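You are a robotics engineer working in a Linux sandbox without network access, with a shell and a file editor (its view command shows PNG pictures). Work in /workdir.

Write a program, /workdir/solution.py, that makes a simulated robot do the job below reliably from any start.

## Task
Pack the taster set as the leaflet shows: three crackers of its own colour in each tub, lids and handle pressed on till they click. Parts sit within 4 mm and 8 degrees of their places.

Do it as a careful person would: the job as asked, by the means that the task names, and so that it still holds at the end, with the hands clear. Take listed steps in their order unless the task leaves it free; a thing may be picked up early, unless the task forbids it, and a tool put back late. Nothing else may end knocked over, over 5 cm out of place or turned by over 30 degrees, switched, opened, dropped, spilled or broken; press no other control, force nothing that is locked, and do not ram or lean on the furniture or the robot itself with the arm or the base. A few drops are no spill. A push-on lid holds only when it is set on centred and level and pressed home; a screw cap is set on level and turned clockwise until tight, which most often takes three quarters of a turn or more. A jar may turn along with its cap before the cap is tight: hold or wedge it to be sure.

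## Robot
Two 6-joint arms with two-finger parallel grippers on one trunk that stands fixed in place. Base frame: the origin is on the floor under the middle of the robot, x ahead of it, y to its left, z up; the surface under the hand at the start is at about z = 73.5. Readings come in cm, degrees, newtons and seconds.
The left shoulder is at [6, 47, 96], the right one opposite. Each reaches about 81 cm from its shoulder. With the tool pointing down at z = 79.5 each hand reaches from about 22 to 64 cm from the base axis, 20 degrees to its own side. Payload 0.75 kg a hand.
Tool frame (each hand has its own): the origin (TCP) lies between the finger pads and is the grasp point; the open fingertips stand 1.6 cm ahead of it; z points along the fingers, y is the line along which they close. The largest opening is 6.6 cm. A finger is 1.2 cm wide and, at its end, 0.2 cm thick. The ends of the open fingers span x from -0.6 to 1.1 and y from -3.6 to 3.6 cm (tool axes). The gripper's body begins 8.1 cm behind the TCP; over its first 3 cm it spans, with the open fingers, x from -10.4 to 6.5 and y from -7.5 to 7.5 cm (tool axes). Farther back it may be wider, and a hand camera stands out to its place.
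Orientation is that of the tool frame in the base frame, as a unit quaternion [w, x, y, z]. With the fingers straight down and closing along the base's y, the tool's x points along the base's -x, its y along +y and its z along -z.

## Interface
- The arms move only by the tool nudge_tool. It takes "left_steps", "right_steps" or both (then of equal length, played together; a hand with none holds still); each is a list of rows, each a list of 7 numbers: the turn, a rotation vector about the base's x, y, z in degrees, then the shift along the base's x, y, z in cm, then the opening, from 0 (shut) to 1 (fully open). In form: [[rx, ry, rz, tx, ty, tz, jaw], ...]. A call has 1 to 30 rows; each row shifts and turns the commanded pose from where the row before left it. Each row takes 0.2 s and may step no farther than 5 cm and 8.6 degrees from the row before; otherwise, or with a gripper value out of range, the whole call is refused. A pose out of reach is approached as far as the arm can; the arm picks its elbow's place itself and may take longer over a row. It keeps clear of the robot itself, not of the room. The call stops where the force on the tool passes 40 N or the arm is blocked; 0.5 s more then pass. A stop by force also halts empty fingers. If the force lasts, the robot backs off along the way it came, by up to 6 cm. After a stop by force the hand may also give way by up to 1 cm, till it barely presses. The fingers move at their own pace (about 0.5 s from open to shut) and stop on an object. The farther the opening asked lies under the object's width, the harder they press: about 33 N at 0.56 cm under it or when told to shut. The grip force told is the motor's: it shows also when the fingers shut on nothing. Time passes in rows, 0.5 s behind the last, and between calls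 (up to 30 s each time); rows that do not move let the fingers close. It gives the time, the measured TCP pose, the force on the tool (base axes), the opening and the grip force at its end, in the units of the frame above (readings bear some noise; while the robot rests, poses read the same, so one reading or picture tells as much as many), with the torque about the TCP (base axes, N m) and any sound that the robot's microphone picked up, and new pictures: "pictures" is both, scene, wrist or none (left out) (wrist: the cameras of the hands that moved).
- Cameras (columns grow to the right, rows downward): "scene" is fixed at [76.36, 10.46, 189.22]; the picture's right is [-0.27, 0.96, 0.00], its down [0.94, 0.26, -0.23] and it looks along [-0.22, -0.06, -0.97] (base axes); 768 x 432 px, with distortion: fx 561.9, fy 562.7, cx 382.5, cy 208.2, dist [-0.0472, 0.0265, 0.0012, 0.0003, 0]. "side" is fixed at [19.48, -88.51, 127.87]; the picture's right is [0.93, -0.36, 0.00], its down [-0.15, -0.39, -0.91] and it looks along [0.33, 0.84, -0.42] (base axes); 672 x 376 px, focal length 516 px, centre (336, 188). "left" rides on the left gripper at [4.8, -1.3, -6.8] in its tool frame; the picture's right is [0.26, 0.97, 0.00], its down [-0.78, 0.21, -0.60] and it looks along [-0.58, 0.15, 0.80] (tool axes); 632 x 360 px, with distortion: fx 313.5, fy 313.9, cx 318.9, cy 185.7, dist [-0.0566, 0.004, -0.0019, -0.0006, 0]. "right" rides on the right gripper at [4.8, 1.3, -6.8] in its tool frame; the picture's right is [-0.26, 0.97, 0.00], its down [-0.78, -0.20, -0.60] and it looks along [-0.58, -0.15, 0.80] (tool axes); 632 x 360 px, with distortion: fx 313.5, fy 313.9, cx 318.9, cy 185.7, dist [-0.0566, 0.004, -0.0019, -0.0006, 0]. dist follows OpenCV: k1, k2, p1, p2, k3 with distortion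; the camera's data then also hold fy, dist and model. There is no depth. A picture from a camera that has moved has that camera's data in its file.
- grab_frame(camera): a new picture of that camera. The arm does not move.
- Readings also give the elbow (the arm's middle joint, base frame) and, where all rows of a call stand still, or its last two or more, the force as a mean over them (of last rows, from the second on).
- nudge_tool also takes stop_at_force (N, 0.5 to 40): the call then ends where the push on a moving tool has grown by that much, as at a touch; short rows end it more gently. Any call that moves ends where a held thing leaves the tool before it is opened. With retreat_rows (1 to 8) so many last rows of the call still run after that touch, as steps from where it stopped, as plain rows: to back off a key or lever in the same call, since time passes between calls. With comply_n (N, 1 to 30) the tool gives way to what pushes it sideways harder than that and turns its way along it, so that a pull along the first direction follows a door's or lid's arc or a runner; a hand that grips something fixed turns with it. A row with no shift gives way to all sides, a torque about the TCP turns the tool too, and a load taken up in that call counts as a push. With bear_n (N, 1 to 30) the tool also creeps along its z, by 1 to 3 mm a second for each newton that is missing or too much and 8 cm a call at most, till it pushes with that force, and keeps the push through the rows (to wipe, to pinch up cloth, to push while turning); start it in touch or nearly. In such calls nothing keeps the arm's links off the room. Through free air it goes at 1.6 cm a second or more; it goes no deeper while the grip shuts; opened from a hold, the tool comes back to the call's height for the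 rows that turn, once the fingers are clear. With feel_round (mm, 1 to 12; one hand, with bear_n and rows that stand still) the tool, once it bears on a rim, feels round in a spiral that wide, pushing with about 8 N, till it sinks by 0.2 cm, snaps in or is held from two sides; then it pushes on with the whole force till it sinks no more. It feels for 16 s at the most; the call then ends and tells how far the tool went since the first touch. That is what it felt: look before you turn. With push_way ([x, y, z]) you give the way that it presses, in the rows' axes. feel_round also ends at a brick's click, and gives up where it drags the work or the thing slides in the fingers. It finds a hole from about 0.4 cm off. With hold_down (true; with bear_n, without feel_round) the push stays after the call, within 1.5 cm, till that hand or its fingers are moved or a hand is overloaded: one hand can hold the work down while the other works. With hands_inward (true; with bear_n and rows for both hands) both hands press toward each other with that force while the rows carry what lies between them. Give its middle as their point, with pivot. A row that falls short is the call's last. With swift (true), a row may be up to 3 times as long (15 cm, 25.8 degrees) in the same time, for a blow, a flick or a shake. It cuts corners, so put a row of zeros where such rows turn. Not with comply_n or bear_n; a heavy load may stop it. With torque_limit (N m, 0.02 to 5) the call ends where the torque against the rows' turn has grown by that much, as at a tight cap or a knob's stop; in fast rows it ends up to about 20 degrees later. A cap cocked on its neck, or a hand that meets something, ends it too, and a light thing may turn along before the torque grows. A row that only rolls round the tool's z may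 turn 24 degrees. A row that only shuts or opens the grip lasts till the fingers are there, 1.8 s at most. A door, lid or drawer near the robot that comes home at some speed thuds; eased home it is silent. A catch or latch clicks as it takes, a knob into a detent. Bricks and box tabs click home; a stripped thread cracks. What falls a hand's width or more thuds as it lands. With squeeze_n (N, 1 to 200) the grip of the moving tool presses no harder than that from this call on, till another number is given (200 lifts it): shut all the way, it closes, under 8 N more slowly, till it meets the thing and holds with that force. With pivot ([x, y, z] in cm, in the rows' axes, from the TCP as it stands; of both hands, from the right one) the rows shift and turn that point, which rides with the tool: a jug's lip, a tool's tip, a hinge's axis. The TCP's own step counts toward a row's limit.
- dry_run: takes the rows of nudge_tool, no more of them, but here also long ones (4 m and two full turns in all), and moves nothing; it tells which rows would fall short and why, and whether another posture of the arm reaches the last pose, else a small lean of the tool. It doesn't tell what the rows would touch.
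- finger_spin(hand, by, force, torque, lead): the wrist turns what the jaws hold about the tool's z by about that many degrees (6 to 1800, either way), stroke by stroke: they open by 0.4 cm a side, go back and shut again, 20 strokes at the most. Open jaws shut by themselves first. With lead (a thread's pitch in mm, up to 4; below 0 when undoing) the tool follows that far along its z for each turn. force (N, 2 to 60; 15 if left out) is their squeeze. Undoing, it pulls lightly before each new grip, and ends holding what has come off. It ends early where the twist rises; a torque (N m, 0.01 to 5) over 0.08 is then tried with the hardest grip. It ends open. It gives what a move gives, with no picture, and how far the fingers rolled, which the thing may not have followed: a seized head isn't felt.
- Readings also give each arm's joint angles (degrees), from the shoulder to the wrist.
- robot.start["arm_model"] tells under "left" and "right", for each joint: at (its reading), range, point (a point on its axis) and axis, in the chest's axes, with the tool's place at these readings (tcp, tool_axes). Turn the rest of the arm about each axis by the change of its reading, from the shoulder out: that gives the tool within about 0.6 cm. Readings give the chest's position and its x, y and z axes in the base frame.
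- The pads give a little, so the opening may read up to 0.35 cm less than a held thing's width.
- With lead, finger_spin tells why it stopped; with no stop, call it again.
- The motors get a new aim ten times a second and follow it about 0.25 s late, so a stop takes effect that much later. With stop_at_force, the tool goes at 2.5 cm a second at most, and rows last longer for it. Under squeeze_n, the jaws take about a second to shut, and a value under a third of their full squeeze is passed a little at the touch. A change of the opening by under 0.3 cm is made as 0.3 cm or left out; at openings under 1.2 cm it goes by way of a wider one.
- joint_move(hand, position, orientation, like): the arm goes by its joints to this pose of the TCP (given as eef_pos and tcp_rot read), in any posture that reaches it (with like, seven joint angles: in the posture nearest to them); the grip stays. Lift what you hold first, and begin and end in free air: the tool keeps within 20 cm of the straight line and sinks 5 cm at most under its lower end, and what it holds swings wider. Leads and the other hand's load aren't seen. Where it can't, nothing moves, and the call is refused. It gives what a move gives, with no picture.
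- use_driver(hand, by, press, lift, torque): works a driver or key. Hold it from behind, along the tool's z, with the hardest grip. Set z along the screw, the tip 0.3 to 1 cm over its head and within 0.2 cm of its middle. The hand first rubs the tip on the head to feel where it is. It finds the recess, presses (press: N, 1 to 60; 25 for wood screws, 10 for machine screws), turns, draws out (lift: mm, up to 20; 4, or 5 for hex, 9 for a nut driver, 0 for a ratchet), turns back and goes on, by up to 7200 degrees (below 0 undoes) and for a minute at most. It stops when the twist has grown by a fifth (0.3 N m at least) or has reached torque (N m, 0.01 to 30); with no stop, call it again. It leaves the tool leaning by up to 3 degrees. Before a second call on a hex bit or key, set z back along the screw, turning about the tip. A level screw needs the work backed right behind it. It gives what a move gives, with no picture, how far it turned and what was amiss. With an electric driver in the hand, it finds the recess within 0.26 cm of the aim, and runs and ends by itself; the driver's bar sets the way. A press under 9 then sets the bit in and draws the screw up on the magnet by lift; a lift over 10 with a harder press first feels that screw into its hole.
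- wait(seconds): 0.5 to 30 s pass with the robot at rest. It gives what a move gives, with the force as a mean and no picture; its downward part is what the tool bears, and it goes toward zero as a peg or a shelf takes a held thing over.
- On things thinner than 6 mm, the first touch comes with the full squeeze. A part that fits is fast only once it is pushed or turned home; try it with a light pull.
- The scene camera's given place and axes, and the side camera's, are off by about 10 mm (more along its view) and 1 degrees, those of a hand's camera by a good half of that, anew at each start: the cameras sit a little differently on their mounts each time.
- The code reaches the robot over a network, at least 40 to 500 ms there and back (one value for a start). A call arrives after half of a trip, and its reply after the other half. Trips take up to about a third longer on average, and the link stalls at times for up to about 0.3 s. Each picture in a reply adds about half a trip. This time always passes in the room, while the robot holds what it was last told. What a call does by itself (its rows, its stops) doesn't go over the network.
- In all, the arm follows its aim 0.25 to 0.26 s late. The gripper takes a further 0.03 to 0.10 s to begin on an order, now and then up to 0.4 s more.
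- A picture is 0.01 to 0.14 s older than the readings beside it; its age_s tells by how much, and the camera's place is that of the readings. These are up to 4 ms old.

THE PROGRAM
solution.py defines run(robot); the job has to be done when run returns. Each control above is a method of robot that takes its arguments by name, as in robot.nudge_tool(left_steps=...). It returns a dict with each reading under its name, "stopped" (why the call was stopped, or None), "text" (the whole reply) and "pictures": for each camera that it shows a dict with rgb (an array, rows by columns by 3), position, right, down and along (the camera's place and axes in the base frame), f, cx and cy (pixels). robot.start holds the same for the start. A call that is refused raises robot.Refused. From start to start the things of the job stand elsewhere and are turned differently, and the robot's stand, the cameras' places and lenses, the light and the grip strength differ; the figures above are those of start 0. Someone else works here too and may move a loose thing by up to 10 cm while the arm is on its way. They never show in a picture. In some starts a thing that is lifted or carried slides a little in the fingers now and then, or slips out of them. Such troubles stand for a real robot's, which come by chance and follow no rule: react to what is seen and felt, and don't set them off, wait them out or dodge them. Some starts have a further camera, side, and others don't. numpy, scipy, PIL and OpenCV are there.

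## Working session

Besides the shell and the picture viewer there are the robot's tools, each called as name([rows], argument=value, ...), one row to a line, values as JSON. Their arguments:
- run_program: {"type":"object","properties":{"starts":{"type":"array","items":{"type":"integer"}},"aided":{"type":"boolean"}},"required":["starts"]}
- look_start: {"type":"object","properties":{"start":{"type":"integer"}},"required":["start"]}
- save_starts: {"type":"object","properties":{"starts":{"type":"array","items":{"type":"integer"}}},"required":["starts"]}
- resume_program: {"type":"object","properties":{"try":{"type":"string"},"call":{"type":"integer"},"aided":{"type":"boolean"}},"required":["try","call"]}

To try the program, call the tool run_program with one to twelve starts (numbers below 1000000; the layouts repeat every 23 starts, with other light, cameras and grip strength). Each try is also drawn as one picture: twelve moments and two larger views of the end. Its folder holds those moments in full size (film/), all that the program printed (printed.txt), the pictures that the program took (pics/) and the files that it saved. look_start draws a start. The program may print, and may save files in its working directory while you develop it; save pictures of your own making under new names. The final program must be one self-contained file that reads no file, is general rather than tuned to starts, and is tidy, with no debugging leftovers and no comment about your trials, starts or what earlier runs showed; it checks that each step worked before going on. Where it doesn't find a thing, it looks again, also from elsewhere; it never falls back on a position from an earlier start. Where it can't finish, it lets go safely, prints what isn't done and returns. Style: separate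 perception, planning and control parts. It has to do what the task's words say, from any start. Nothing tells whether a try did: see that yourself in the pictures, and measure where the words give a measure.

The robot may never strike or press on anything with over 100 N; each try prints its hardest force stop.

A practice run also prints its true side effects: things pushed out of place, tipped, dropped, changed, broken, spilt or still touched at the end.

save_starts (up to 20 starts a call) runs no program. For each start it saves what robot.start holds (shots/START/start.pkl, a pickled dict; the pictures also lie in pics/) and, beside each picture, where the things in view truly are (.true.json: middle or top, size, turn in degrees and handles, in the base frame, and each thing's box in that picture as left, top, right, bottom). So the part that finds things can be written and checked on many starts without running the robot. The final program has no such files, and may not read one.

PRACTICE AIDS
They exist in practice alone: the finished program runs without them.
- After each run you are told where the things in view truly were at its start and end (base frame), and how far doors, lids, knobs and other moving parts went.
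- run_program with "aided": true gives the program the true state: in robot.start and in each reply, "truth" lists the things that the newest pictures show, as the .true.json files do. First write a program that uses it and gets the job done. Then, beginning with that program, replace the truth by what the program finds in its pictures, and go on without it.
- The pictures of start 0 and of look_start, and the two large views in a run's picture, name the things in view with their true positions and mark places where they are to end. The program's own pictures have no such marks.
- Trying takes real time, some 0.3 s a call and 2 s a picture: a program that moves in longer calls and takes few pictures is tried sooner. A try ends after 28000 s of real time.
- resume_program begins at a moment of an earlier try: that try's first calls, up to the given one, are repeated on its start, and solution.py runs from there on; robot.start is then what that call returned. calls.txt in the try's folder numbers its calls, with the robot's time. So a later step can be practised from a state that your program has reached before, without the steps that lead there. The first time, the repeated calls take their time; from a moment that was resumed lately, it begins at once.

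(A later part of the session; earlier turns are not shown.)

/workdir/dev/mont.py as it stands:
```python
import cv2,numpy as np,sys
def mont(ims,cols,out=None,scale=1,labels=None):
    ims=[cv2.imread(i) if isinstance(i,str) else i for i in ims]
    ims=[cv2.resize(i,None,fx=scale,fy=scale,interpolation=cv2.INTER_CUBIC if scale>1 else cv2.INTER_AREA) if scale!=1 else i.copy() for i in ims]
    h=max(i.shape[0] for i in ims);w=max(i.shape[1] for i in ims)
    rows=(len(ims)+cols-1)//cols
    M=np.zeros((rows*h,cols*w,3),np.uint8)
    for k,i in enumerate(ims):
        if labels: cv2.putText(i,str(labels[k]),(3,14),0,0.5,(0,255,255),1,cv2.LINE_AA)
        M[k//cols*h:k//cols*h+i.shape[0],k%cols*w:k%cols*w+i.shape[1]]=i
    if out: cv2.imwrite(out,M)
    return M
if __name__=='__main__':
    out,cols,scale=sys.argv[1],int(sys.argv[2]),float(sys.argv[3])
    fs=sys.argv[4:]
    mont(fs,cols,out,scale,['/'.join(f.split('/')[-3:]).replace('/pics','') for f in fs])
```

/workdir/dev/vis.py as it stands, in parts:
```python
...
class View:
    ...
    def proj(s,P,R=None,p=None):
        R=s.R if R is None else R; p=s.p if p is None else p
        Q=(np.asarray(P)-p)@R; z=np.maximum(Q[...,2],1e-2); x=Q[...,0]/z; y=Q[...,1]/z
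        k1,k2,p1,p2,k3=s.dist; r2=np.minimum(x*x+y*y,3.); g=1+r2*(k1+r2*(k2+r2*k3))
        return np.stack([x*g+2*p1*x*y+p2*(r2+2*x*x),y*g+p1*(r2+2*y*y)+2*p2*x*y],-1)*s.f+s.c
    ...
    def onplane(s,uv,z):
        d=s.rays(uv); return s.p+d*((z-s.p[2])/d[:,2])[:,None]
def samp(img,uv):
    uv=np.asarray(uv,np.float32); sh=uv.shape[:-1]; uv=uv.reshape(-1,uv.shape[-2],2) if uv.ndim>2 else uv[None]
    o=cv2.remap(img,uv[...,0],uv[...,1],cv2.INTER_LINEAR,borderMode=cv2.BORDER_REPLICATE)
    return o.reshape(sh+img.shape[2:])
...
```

```bash
cd /workdir; cat > dev/lg.py <<'E'
import pickle,glob,cv2,numpy as np,sys
sys.path.insert(0,'/workdir/dev')
from mont import mont
np.set_printoptions(precision=2,suppress=True,linewidth=220)
def rundir(n,s=None): return sorted(glob.glob('/workdir/runs/%03d_start%s'%(int(n),'*' if s is None else s)))[0]
class Pic(dict):
    def __getitem__(s,k):
        v=dict.__getitem__(s,k)
        return cv2.imdecode(v,1) if k=='rgb' and v.ndim<3 else v
def load(n,s=None):
    L=pickle.load(open(rundir(n,s)+'/log.pkl','rb'))
    for t,k,r in L:
        if 'pictures' in r: r['pictures']={c:Pic(p) for c,p in r['pictures'].items()}
    return L
def lib():
    g={}
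    for f in sorted(glob.glob('/workdir/src/*.py')): exec(compile(open(f).read(),f,'exec'),g)
    return g
if __name__=='__main__':
    L=load(*sys.argv[1].split('_')); out,cols,scale=sys.argv[2],int(sys.argv[3]),float(sys.argv[4]); ims=[];lab=[]
    for a in sys.argv[5:]:
        r=a.split(':')[0].split('-')
        for i in range(int(r[0]),min(int(r[-1])+1,len(L))):
          for c,p in L[i][2].get('pictures',{}).items():
            if ':' in a and a.split(':')[1]!=c: continue
            ims.append(p['rgb'][...,::-1].copy()); lab.append(f'{i} {c}')
    mont(ims,cols,out,scale,lab); print(lab)
E
python - <<'E'
import sys; sys.path.insert(0,'/workdir/dev')
from lg import *; from vis import *
L=load(10); V=[View(r['pictures']['right']) for t,k,r in L[1:] if r.get('pictures')]
ref=V[3]; g0=ref.rgb.mean(-1); P=ref.onplane([[316,60]],74.5)
for v in V:
    a=(slice(5,130),slice(230,400))
    M=np.eye(2,3,dtype=np.float32); cv2.findTransformECC(g0[a].copy(),v.rgb.mean(-1)[a].copy(),M,cv2.MOTION_TRANSLATION)
    print(M[:,2],(v.proj(P)-ref.proj(P))[0],(v.p-ref.p)*10)
E
tail -n +5 runs/010_start15/printed.txt
```

```text
[2.43 1.32] [2.42 1.56] [ 0.2 -1.  -0.2]
[ 1.85 -1.02] [ 1.89 -1.26] [ 0.7 -0.5  0.5]
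[ 0.2  -0.38] [ 0.32 -0.33] [-0.1 -0.3  0.6]
[-0.  0.] [0. 0.] [0. 0. 0.]
[0.29 1.7 ] [0.72 1.71] [-0.3 -0.6 -0.2]
[-0.09  0.36] [0.19 0.17] [ 0.  -0.1  0. ]
[0.15 1.39] [0.5  1.59] [-0.5 -0.7  0.2]
[-0.16  0.85] [0.17 0.58] [-0.3 -0.4  0.3]
[0.29 4.49] [0.83 3.79] [-0.6 -0.8 -1. ]
[-0.04  2.31] [0.41 1.43] [-0.4 -0.5 -0.2]
[-0.35  1.1 ] [0.12 0.3 ] [-0.1 -0.1 -0.1]
[-0.41  0.79] [-0.1  0.1] [-0.2 -0.1  0.2]
[-0.18  3.06] [0.48 2.09] [-0.8 -0.9  0.1]
[-0.56  2.79] [-0.01  1.91] [-0.5 -0.3 -0.6]
[0.28 6.37] [0.64 6.01] [-1.  -0.9 -1.3]
[-1.18  2.11] [-1.    2.04] [-0.5  0.3 -0.7]
[-1.18  1.6 ] [-0.84  1.26] [-0.7 -0.2  0. ]
[-1.36  0.36] [-1.22  0.07] [-0.4  0.3  0.4]
[0.05 8.93] [0.57 7.87] [-1.6 -1.3 -1.5]
[-0.19  8.18] [0.45 7.27] [-1.3 -1.  -1.7]
[-1.54  2.48] [-1.34  2.02] [-0.7  0.1 -0.6]
[-0.36  8.07] [-0.4   7.61] [-1.5 -0.7 -2. ]
[-0.74  6.51] [-0.78  6.  ] [-1.3 -0.4 -1.5]
[-0.34  8.95] [-0.27  8.6 ] [-1.6 -0.8 -2.5]
[ 0.66 13.21] [ 0.71 12.3 ] [-2.3 -1.6 -2.3]
[ 0.4  13.76] [ 0.88 13.18] [-2.3 -1.7 -3.5]
[ 0.46 12.75] [ 1.42 11.64] [-1.9 -1.7 -2.2]
[-0.2  10.28] [0.26 9.12] [-1.6 -1.  -2.3]
[-0.19 10.74] [0.27 9.38] [-1.6 -1.  -2.5]
[-0.07 11.57] [ 0.41 10.27] [-1.7 -1.1 -2.8]
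[ 0.12 12.27] [ 0.55 11.31] [-2.  -1.4 -2.9]
[ 0.31 12.96] [ 0.66 12.01] [-2.1 -1.5 -3.1]
[ 0.48 13.55] [ 0.92 12.55] [-2.1 -1.6 -3.3]
case 0
  mm [ 0.1 -3.5 -5.8] deg [-0.81  0.5  -0.29] [54.1, 46.8, 0.0, 67.9, -0.1, 41.4, 0.1] [0.4, 0.1, 4.5]
  mm [ 0.1 -3.2 -5.1] deg [-0.8   0.48 -0.24] [54.1, 46.8, 0.0, 67.7, -0.1, 41.4, 0.1] [1.3, 1.2, 3.1]
  mm [-0.4 -2.5 -4.9] deg [-0.7   0.53 -0.22] [54.2, 46.8, 0.0, 67.7, -0.1, 41.4, 0.2] [1.5, 1.2, 3.6]
  mm [-0.1 -2.3 -5.7] deg [-0.7   0.53 -0.22] [54.2, 46.9, 0.0, 67.7, -0.2, 41.4, 0.2] [1.5, 1.2, 4.2]
  mm [-0.5 -3.2 -5.9] deg [-0.7   0.53 -0.22] [54.2, 46.8, 0.0, 67.9, -0.2, 41.3, 0.2] [0.8, 2.0, 4.0]
  mm [-0.2 -2.7 -5.7] deg [-0.8   0.48 -0.24] [54.2, 46.9, 0.0, 67.7, -0.2, 41.4, 0.2] [1.3, 0.9, 4.8]
  mm [-0.7 -3.3 -5.5] deg [-0.8   0.48 -0.24] [54.2, 46.7, 0.0, 68.0, -0.2, 41.3, 0.2] [1.2, 1.7, 4.4]
case 1
  mm [-0.6 -2.9 -5.4] deg [-0.8   0.48 -0.24] [54.2, 46.8, 0.0, 67.9, -0.2, 41.3, 0.2] [0.6, 1.1, 4.6]
  mm [-1.  -3.2 -6.8] deg [-0.83  0.47 -0.14] [54.2, 46.8, 0.0, 68.1, -0.2, 41.1, 0.2] [1.1, 1.4, 4.1]
  mm [-0.8 -2.8 -5.8] deg [-0.83  0.47 -0.14] [54.2, 46.8, 0.0, 68.0, -0.2, 41.2, 0.2] [1.1, 1.9, 4.1]
  mm [-0.5 -2.3 -5.7] deg [-0.83  0.47 -0.14] [54.2, 46.9, 0.0, 67.8, -0.2, 41.3, 0.2] [1.6, 1.9, 3.5]
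  mm [-0.6 -2.3 -5.4] deg [-0.83  0.47 -0.14] [54.2, 46.9, 0.0, 67.8, -0.2, 41.3, 0.2] [1.0, 1.2, 4.1]
  mm [-1.2 -3.1 -5.6] deg [-0.83  0.47 -0.14] [54.2, 46.7, 0.0, 68.2, -0.2, 41.1, 0.2] [1.0, 1.0, 3.3]
  mm [-0.8 -2.5 -6.2] deg [-0.83  0.47 -0.14] [54.2, 46.9, 0.0, 67.9, -0.2, 41.2, 0.2] [1.6, 1.4, 4.4]
case 2
  mm [-1.5 -3.4 -7.2] deg [-0.88  0.57 -0.13] [54.2, 46.8, 0.0, 68.0, -0.2, 41.3, 0.2] [-1.9, -2.7, 4.6]
  mm [-0.9 -2.2 -6.4] deg [-0.83  0.47 -0.14] [54.2, 47.0, 0.0, 67.6, -0.2, 41.4, 0.3] [-0.3, -0.4, 4.6]
  mm [-1.1 -2.5 -5.6] deg [-0.83  0.47 -0.14] [54.2, 46.8, 0.0, 67.9, -0.2, 41.3, 0.2] [0.8, 0.7, 4.1]
  mm [-0.8 -2.  -5.3] deg [-0.83  0.47 -0.14] [54.2, 46.9, 0.0, 67.6, -0.2, 41.5, 0.2] [0.6, -0.3, 4.8]
  mm [-2.2 -4.  -7.5] deg [-1.04  0.64 -0.19] [54.2, 46.8, 0.0, 68.3, -0.2, 41.2, 0.2] [-1.8, -3.4, 4.7]
  mm [-1.9 -3.6 -7.7] deg [-1.05  0.61 -0.04] [54.2, 46.9, 0.0, 68.1, -0.2, 41.2, 0.2] [-4.0, -4.6, 3.5]
  mm [-1.  -2.2 -6.1] deg [-0.83  0.47 -0.14] [54.2, 46.9, 0.0, 67.9, -0.2, 41.2, 0.2] [1.7, 1.1, 3.9]
case 3
  mm [-1.7 -3.3 -7.8] deg [-0.88  0.57 -0.13] [54.2, 46.9, 0.0, 68.1, -0.2, 41.2, 0.2] [1.9, 2.2, 2.7]
  mm [-1.5 -3.1 -7.3] deg [-0.88  0.57 -0.13] [54.2, 46.9, 0.0, 68.0, -0.2, 41.2, 0.2] [0.3, -1.1, 2.7]
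  mm [-1.8 -3.4 -8.2] deg [-0.88  0.57 -0.13] [54.3, 46.9, 0.0, 68.2, -0.2, 41.1, 0.2] [1.7, 2.7, 3.4]
  mm [-2.7 -4.  -8.7] deg [-1.24  0.79 -0.19] [54.3, 46.9, 0.0, 68.2, -0.2, 41.4, 0.3] [-2.1, -2.9, 2.9]
  mm [-2.7 -4.2 -9.4] deg [-1.09  0.74 -0.18] [54.3, 46.9, 0.0, 68.4, -0.2, 41.0, 0.3] [4.0, 4.3, 2.2]
  mm [-2.7 -4.3 -8.6] deg [-1.24  0.79 -0.19] [54.3, 46.9, 0.0, 68.2, -0.2, 41.4, 0.3] [-2.2, -4.3, 3.4]
  mm [-2.2 -3.7 -8.5] deg [-1.05  0.61 -0.04] [54.3, 46.9, 0.0, 68.2, -0.2, 41.2, 0.2] [2.2, 3.5, 2.2]
zero rows
  mm [-2.2 -3.7 -8.7] deg [-1.05  0.61 -0.04] [54.3, 46.9, 0.0, 68.3, -0.2, 41.1, 0.2] [1.8, 2.4, 2.5]
  mm [-2.3 -3.8 -9. ] deg [-1.05  0.61 -0.04] [54.3, 46.9, 0.0, 68.3, -0.2, 41.1, 0.2] [0.4, 2.1, 2.7]
  mm [-2.4 -3.8 -9. ] deg [-1.1   0.71 -0.03] [54.3, 46.9, 0.0, 68.3, -0.2, 41.1, 0.2] [0.6, 0.6, 2.3]
  mm [-2.4 -3.9 -9.3] deg [-1.1   0.71 -0.03] [54.3, 46.9, 0.0, 68.3, -0.2, 41.1, 0.2] [1.2, 0.3, 2.0]
  mm [-2.5 -4.  -9.5] deg [-1.1   0.71 -0.03] [54.3, 46.9, 0.0, 68.3, -0.2, 41.1, 0.2] [0.0, 1.2, 2.3]
```

```bash
cd /workdir; cat > dev/col.py <<'E'
import sys; sys.path.insert(0,'/workdir/dev')
from lg import *; from vis import *
import json,collections
S=collections.defaultdict(list)
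for s in range(23):
    st=pickle.load(open(f'shots/{s}/start.pkl','rb'))
    for cam in('scene','left','right'):
        T=json.load(open(f'shots/{s}/pics/000_{cam}.true.json'))['things']
        rgb=np.asarray(st['pictures'][cam]['rgb']); hsv=cv2.cvtColor(rgb.astype(np.float32)/255,cv2.COLOR_RGB2HSV)
        tab=(hsv[...,0]>80)&(hsv[...,0]<170)&(hsv[...,1]>.08)&(hsv[...,1]<.4)&(hsv[...,2]>.3)
        S['table',cam=='scene'].append(np.median(hsv[tab],0))
        S['finger',cam=='scene'].append(np.percentile(hsv[300:,500:520],90,axis=(0,1)))
        for t in T:
            l,tp,r,b=t['box']
            if l<2 or tp<2 or r>rgb.shape[1]-3 or b>rgb.shape[0]-3 or 'tub' in t['name'].split()[-1]: continue
            w,h=r-l,b-tp; k=.3 if 'carrier' not in t['name'] else .1
            a=hsv[int(tp+h*k):int(b-h*k)+1,int(l+w*k):int(r-w*k)+1].reshape(-1,3).copy()
            if 'carrier' in t['name']: a=a[(a[:,0]>290)&(a[:,0]<350)&(a[:,1]>.15)]
            if 'red' in t['name']: a[:,0]=(a[:,0]+180)%360-180
            if len(a)<5: continue
            m=np.median(a,0)
            if m[2]>.25 and m[1]>.28: S[t['name'],cam=='scene'].append(m)
for k in sorted(S): a=np.array(S[k]); print(k,len(a),'H',np.percentile(a[:,0],[0,5,50,95,100]).round(),'S',np.percentile(a[:,1],[0,5,50,95,100]),'V',np.percentile(a[:,2],[0,5,50,95,100]))
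E
python dev/col.py; python dev/mont.py v/a.png 4 0.55 $(for s in 1 2 3 4 5 6 7 8 9 10 11 12 13 14 16 17 18 19 21 22; do echo shots/$s/pics/000_scene.png; done)
```

```text
Traceback (most recent call last):
  File "/workdir/dev/col.py", line 14, in <module>
    l,tp,r,b=t['box']
             ~^^^^^^^
KeyError: 'box'
```

View /workdir/v/a.png

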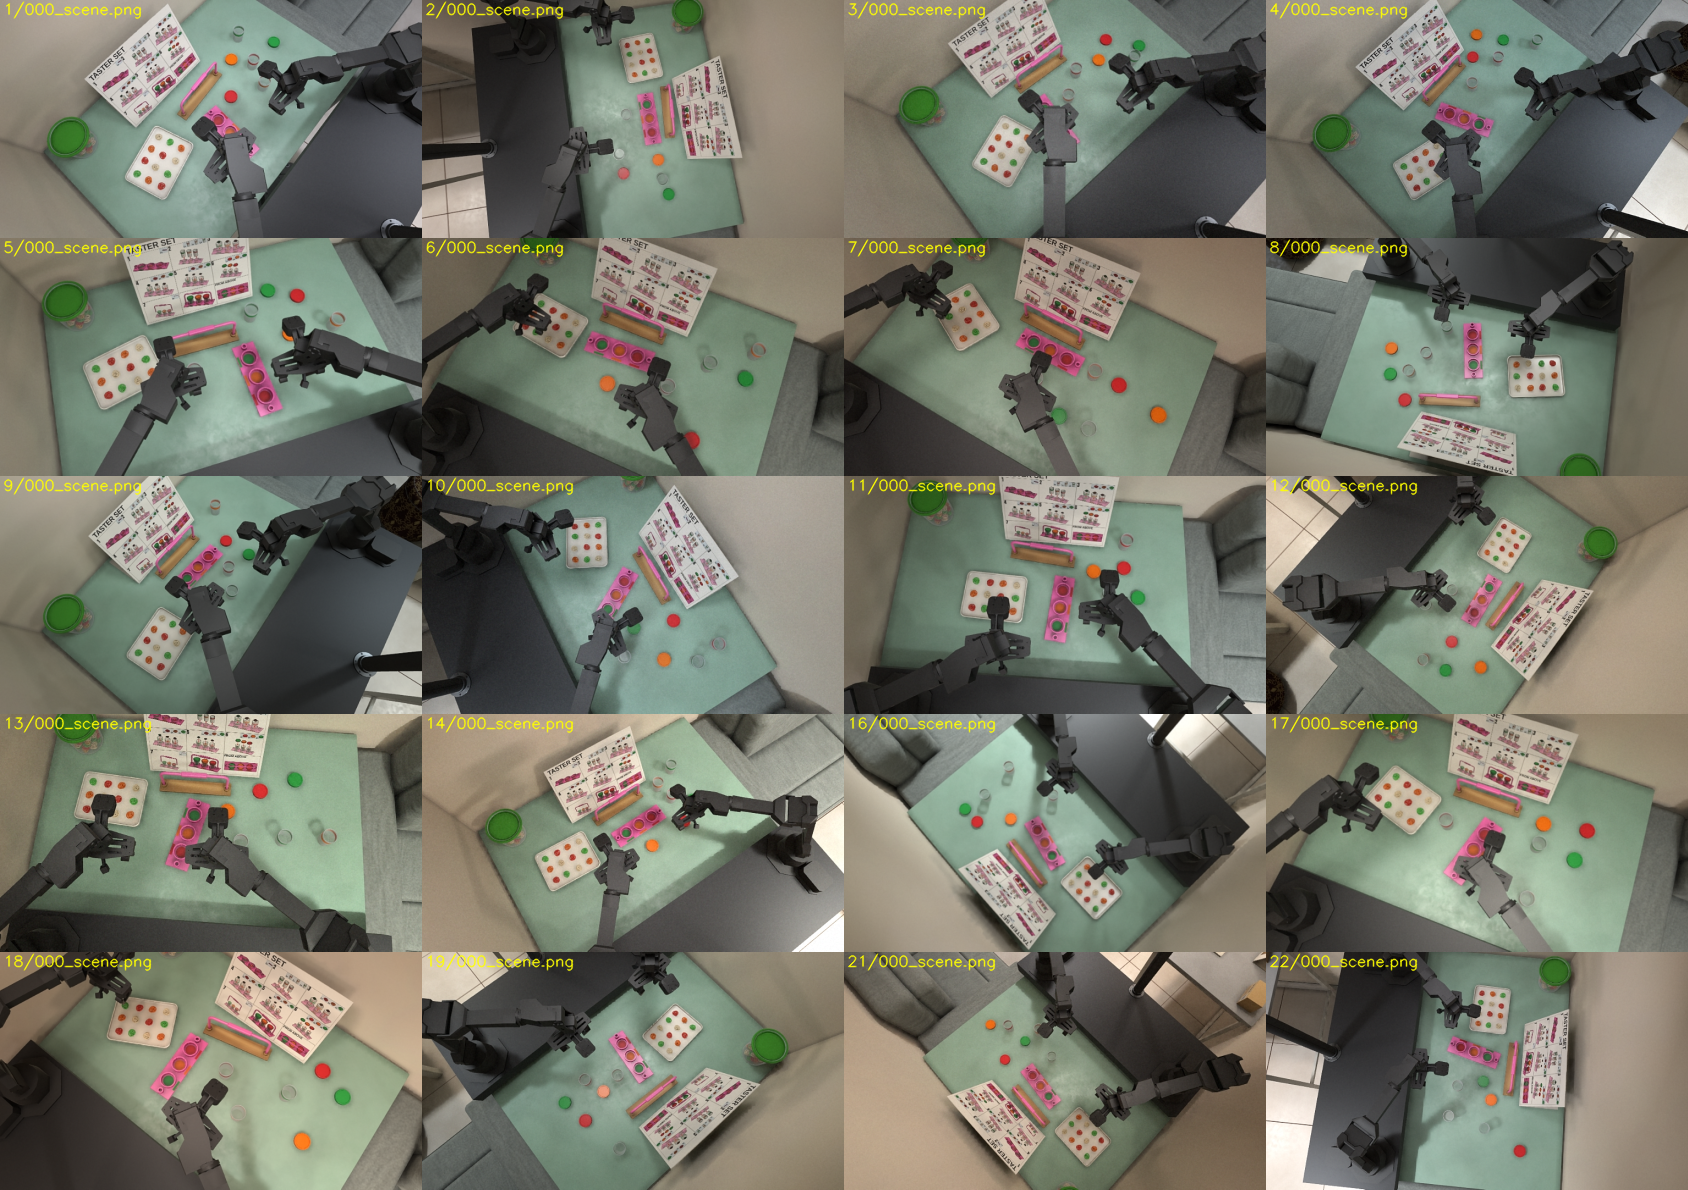

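```bash
cd /workdir; sed -i "s/            l,tp,r,b=t\['box'\]/            if 'box' not in t: continue\n            l,tp,r,b=t['box']/" dev/col.py; python dev/col.py 2>&1 | grep -v Warn; python - <<'E'
import json,numpy as np,cv2,pickle,sys
sys.path.insert(0,'/workdir/dev')
from vis import *; from mont import mont
ims=[]
for s in range(23):
    st=pickle.load(open(f'shots/{s}/start.pkl','rb')); v=View(st['pictures']['scene'])
    X,Y=np.meshgrid(np.arange(90,10,-.33),np.arange(70,-65,-.33),indexing='ij')
    im=samp(v.rgb,v.proj(np.stack([X,Y,0*X+73.5],-1)))[...,::-1].astype(np.uint8).copy()
    for x in(20,30,40,60,80): cv2.line(im,(0,int((90-x)/.33)),(12,int((90-x)/.33)),(255,255,0))
    cv2.rectangle(im,(int((70-13.2)/.33),int((90-34.2)/.33)),(int((70+13.2)/.33),int((90-25.8)/.33)),(255,255,0))
    ims.append(im)
mont(ims,4,'v/a.png',1,list(map(str,range(23))))
E
```

```text
('finger', False) 46 H [ 34.  36.  60. 347. 351.] S [0.06 0.18 0.32 0.55 0.58] V [0.05 0.09 0.55 0.9  0.96]
('finger', True) 23 H [ 37.  42. 136. 240. 300.] S [0.06 0.07 0.17 0.29 0.31] V [0.21 0.24 0.57 0.78 0.79]
('green taster lid', False) 22 H [117. 124. 130. 132. 132.] S [0.44 0.54 0.65 0.69 0.7 ] V [0.38 0.41 0.5  0.64 0.65]
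('green taster lid', True) 22 H [121. 124. 130. 134. 135.] S [0.41 0.44 0.67 0.71 0.71] V [0.48 0.49 0.55 0.63 0.7 ]
('green wheel cracker', False) 62 H [101. 104. 109. 116. 116.] S [0.48 0.51 0.56 0.6  0.62] V [0.33 0.38 0.51 0.64 0.65]
('green wheel cracker', True) 67 H [ 97. 102. 111. 116. 117.] S [0.34 0.5  0.54 0.58 0.59] V [0.34 0.4  0.51 0.62 0.65]
('orange taster lid', False) 24 H [20. 23. 25. 26. 27.] S [0.75 0.76 0.9  0.93 0.94] V [0.57 0.77 0.86 1.   1.  ]
('orange taster lid', True) 22 H [17. 19. 24. 26. 26.] S [0.47 0.69 0.82 0.92 0.93] V [0.67 0.72 0.88 0.99 1.  ]
('orange wheel cracker', False) 67 H [19. 19. 20. 21. 23.] S [0.59 0.73 0.79 0.83 0.85] V [0.49 0.52 0.63 0.82 0.88]
('orange wheel cracker', True) 67 H [19. 19. 20. 21. 22.] S [0.64 0.72 0.75 0.81 0.83] V [0.48 0.53 0.65 0.77 0.82]
('pink tub carrier', False) 14 H [327. 328. 338. 341. 342.] S [0.55 0.55 0.59 0.62 0.62] V [0.56 0.57 0.65 0.74 0.75]
('pink tub carrier', True) 23 H [325. 327. 334. 341. 342.] S [0.35 0.38 0.49 0.57 0.59] V [0.62 0.62 0.72 0.85 0.87]
('red taster lid', False) 24 H [-1. -1. -0.  1.  9.] S [0.63 0.74 0.78 0.81 0.82] V [0.37 0.61 0.75 0.89 0.93]
('red taster lid', True) 22 H [-2. -2. -1.  0.  1.] S [0.47 0.55 0.77 0.8  0.8 ] V [0.59 0.7  0.78 0.85 0.87]
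('red wheel cracker', False) 66 H [3. 3. 5. 7. 8.] S [0.64 0.69 0.73 0.78 0.79] V [0.43 0.45 0.56 0.73 0.77]
('red wheel cracker', True) 68 H [3. 3. 5. 6. 7.] S [0.62 0.65 0.69 0.75 0.78] V [0.44 0.48 0.58 0.67 0.69]
('table', False) 46 H [ 93.  95. 121. 148. 157.] S [0.14 0.14 0.17 0.2  0.21] V [0.4  0.46 0.56 0.7  0.76]
('table', True) 23 H [ 87.  96. 133. 154. 156.] S [0.14 0.14 0.16 0.18 0.19] V [0.5  0.5  0.57 0.65 0.66]
```

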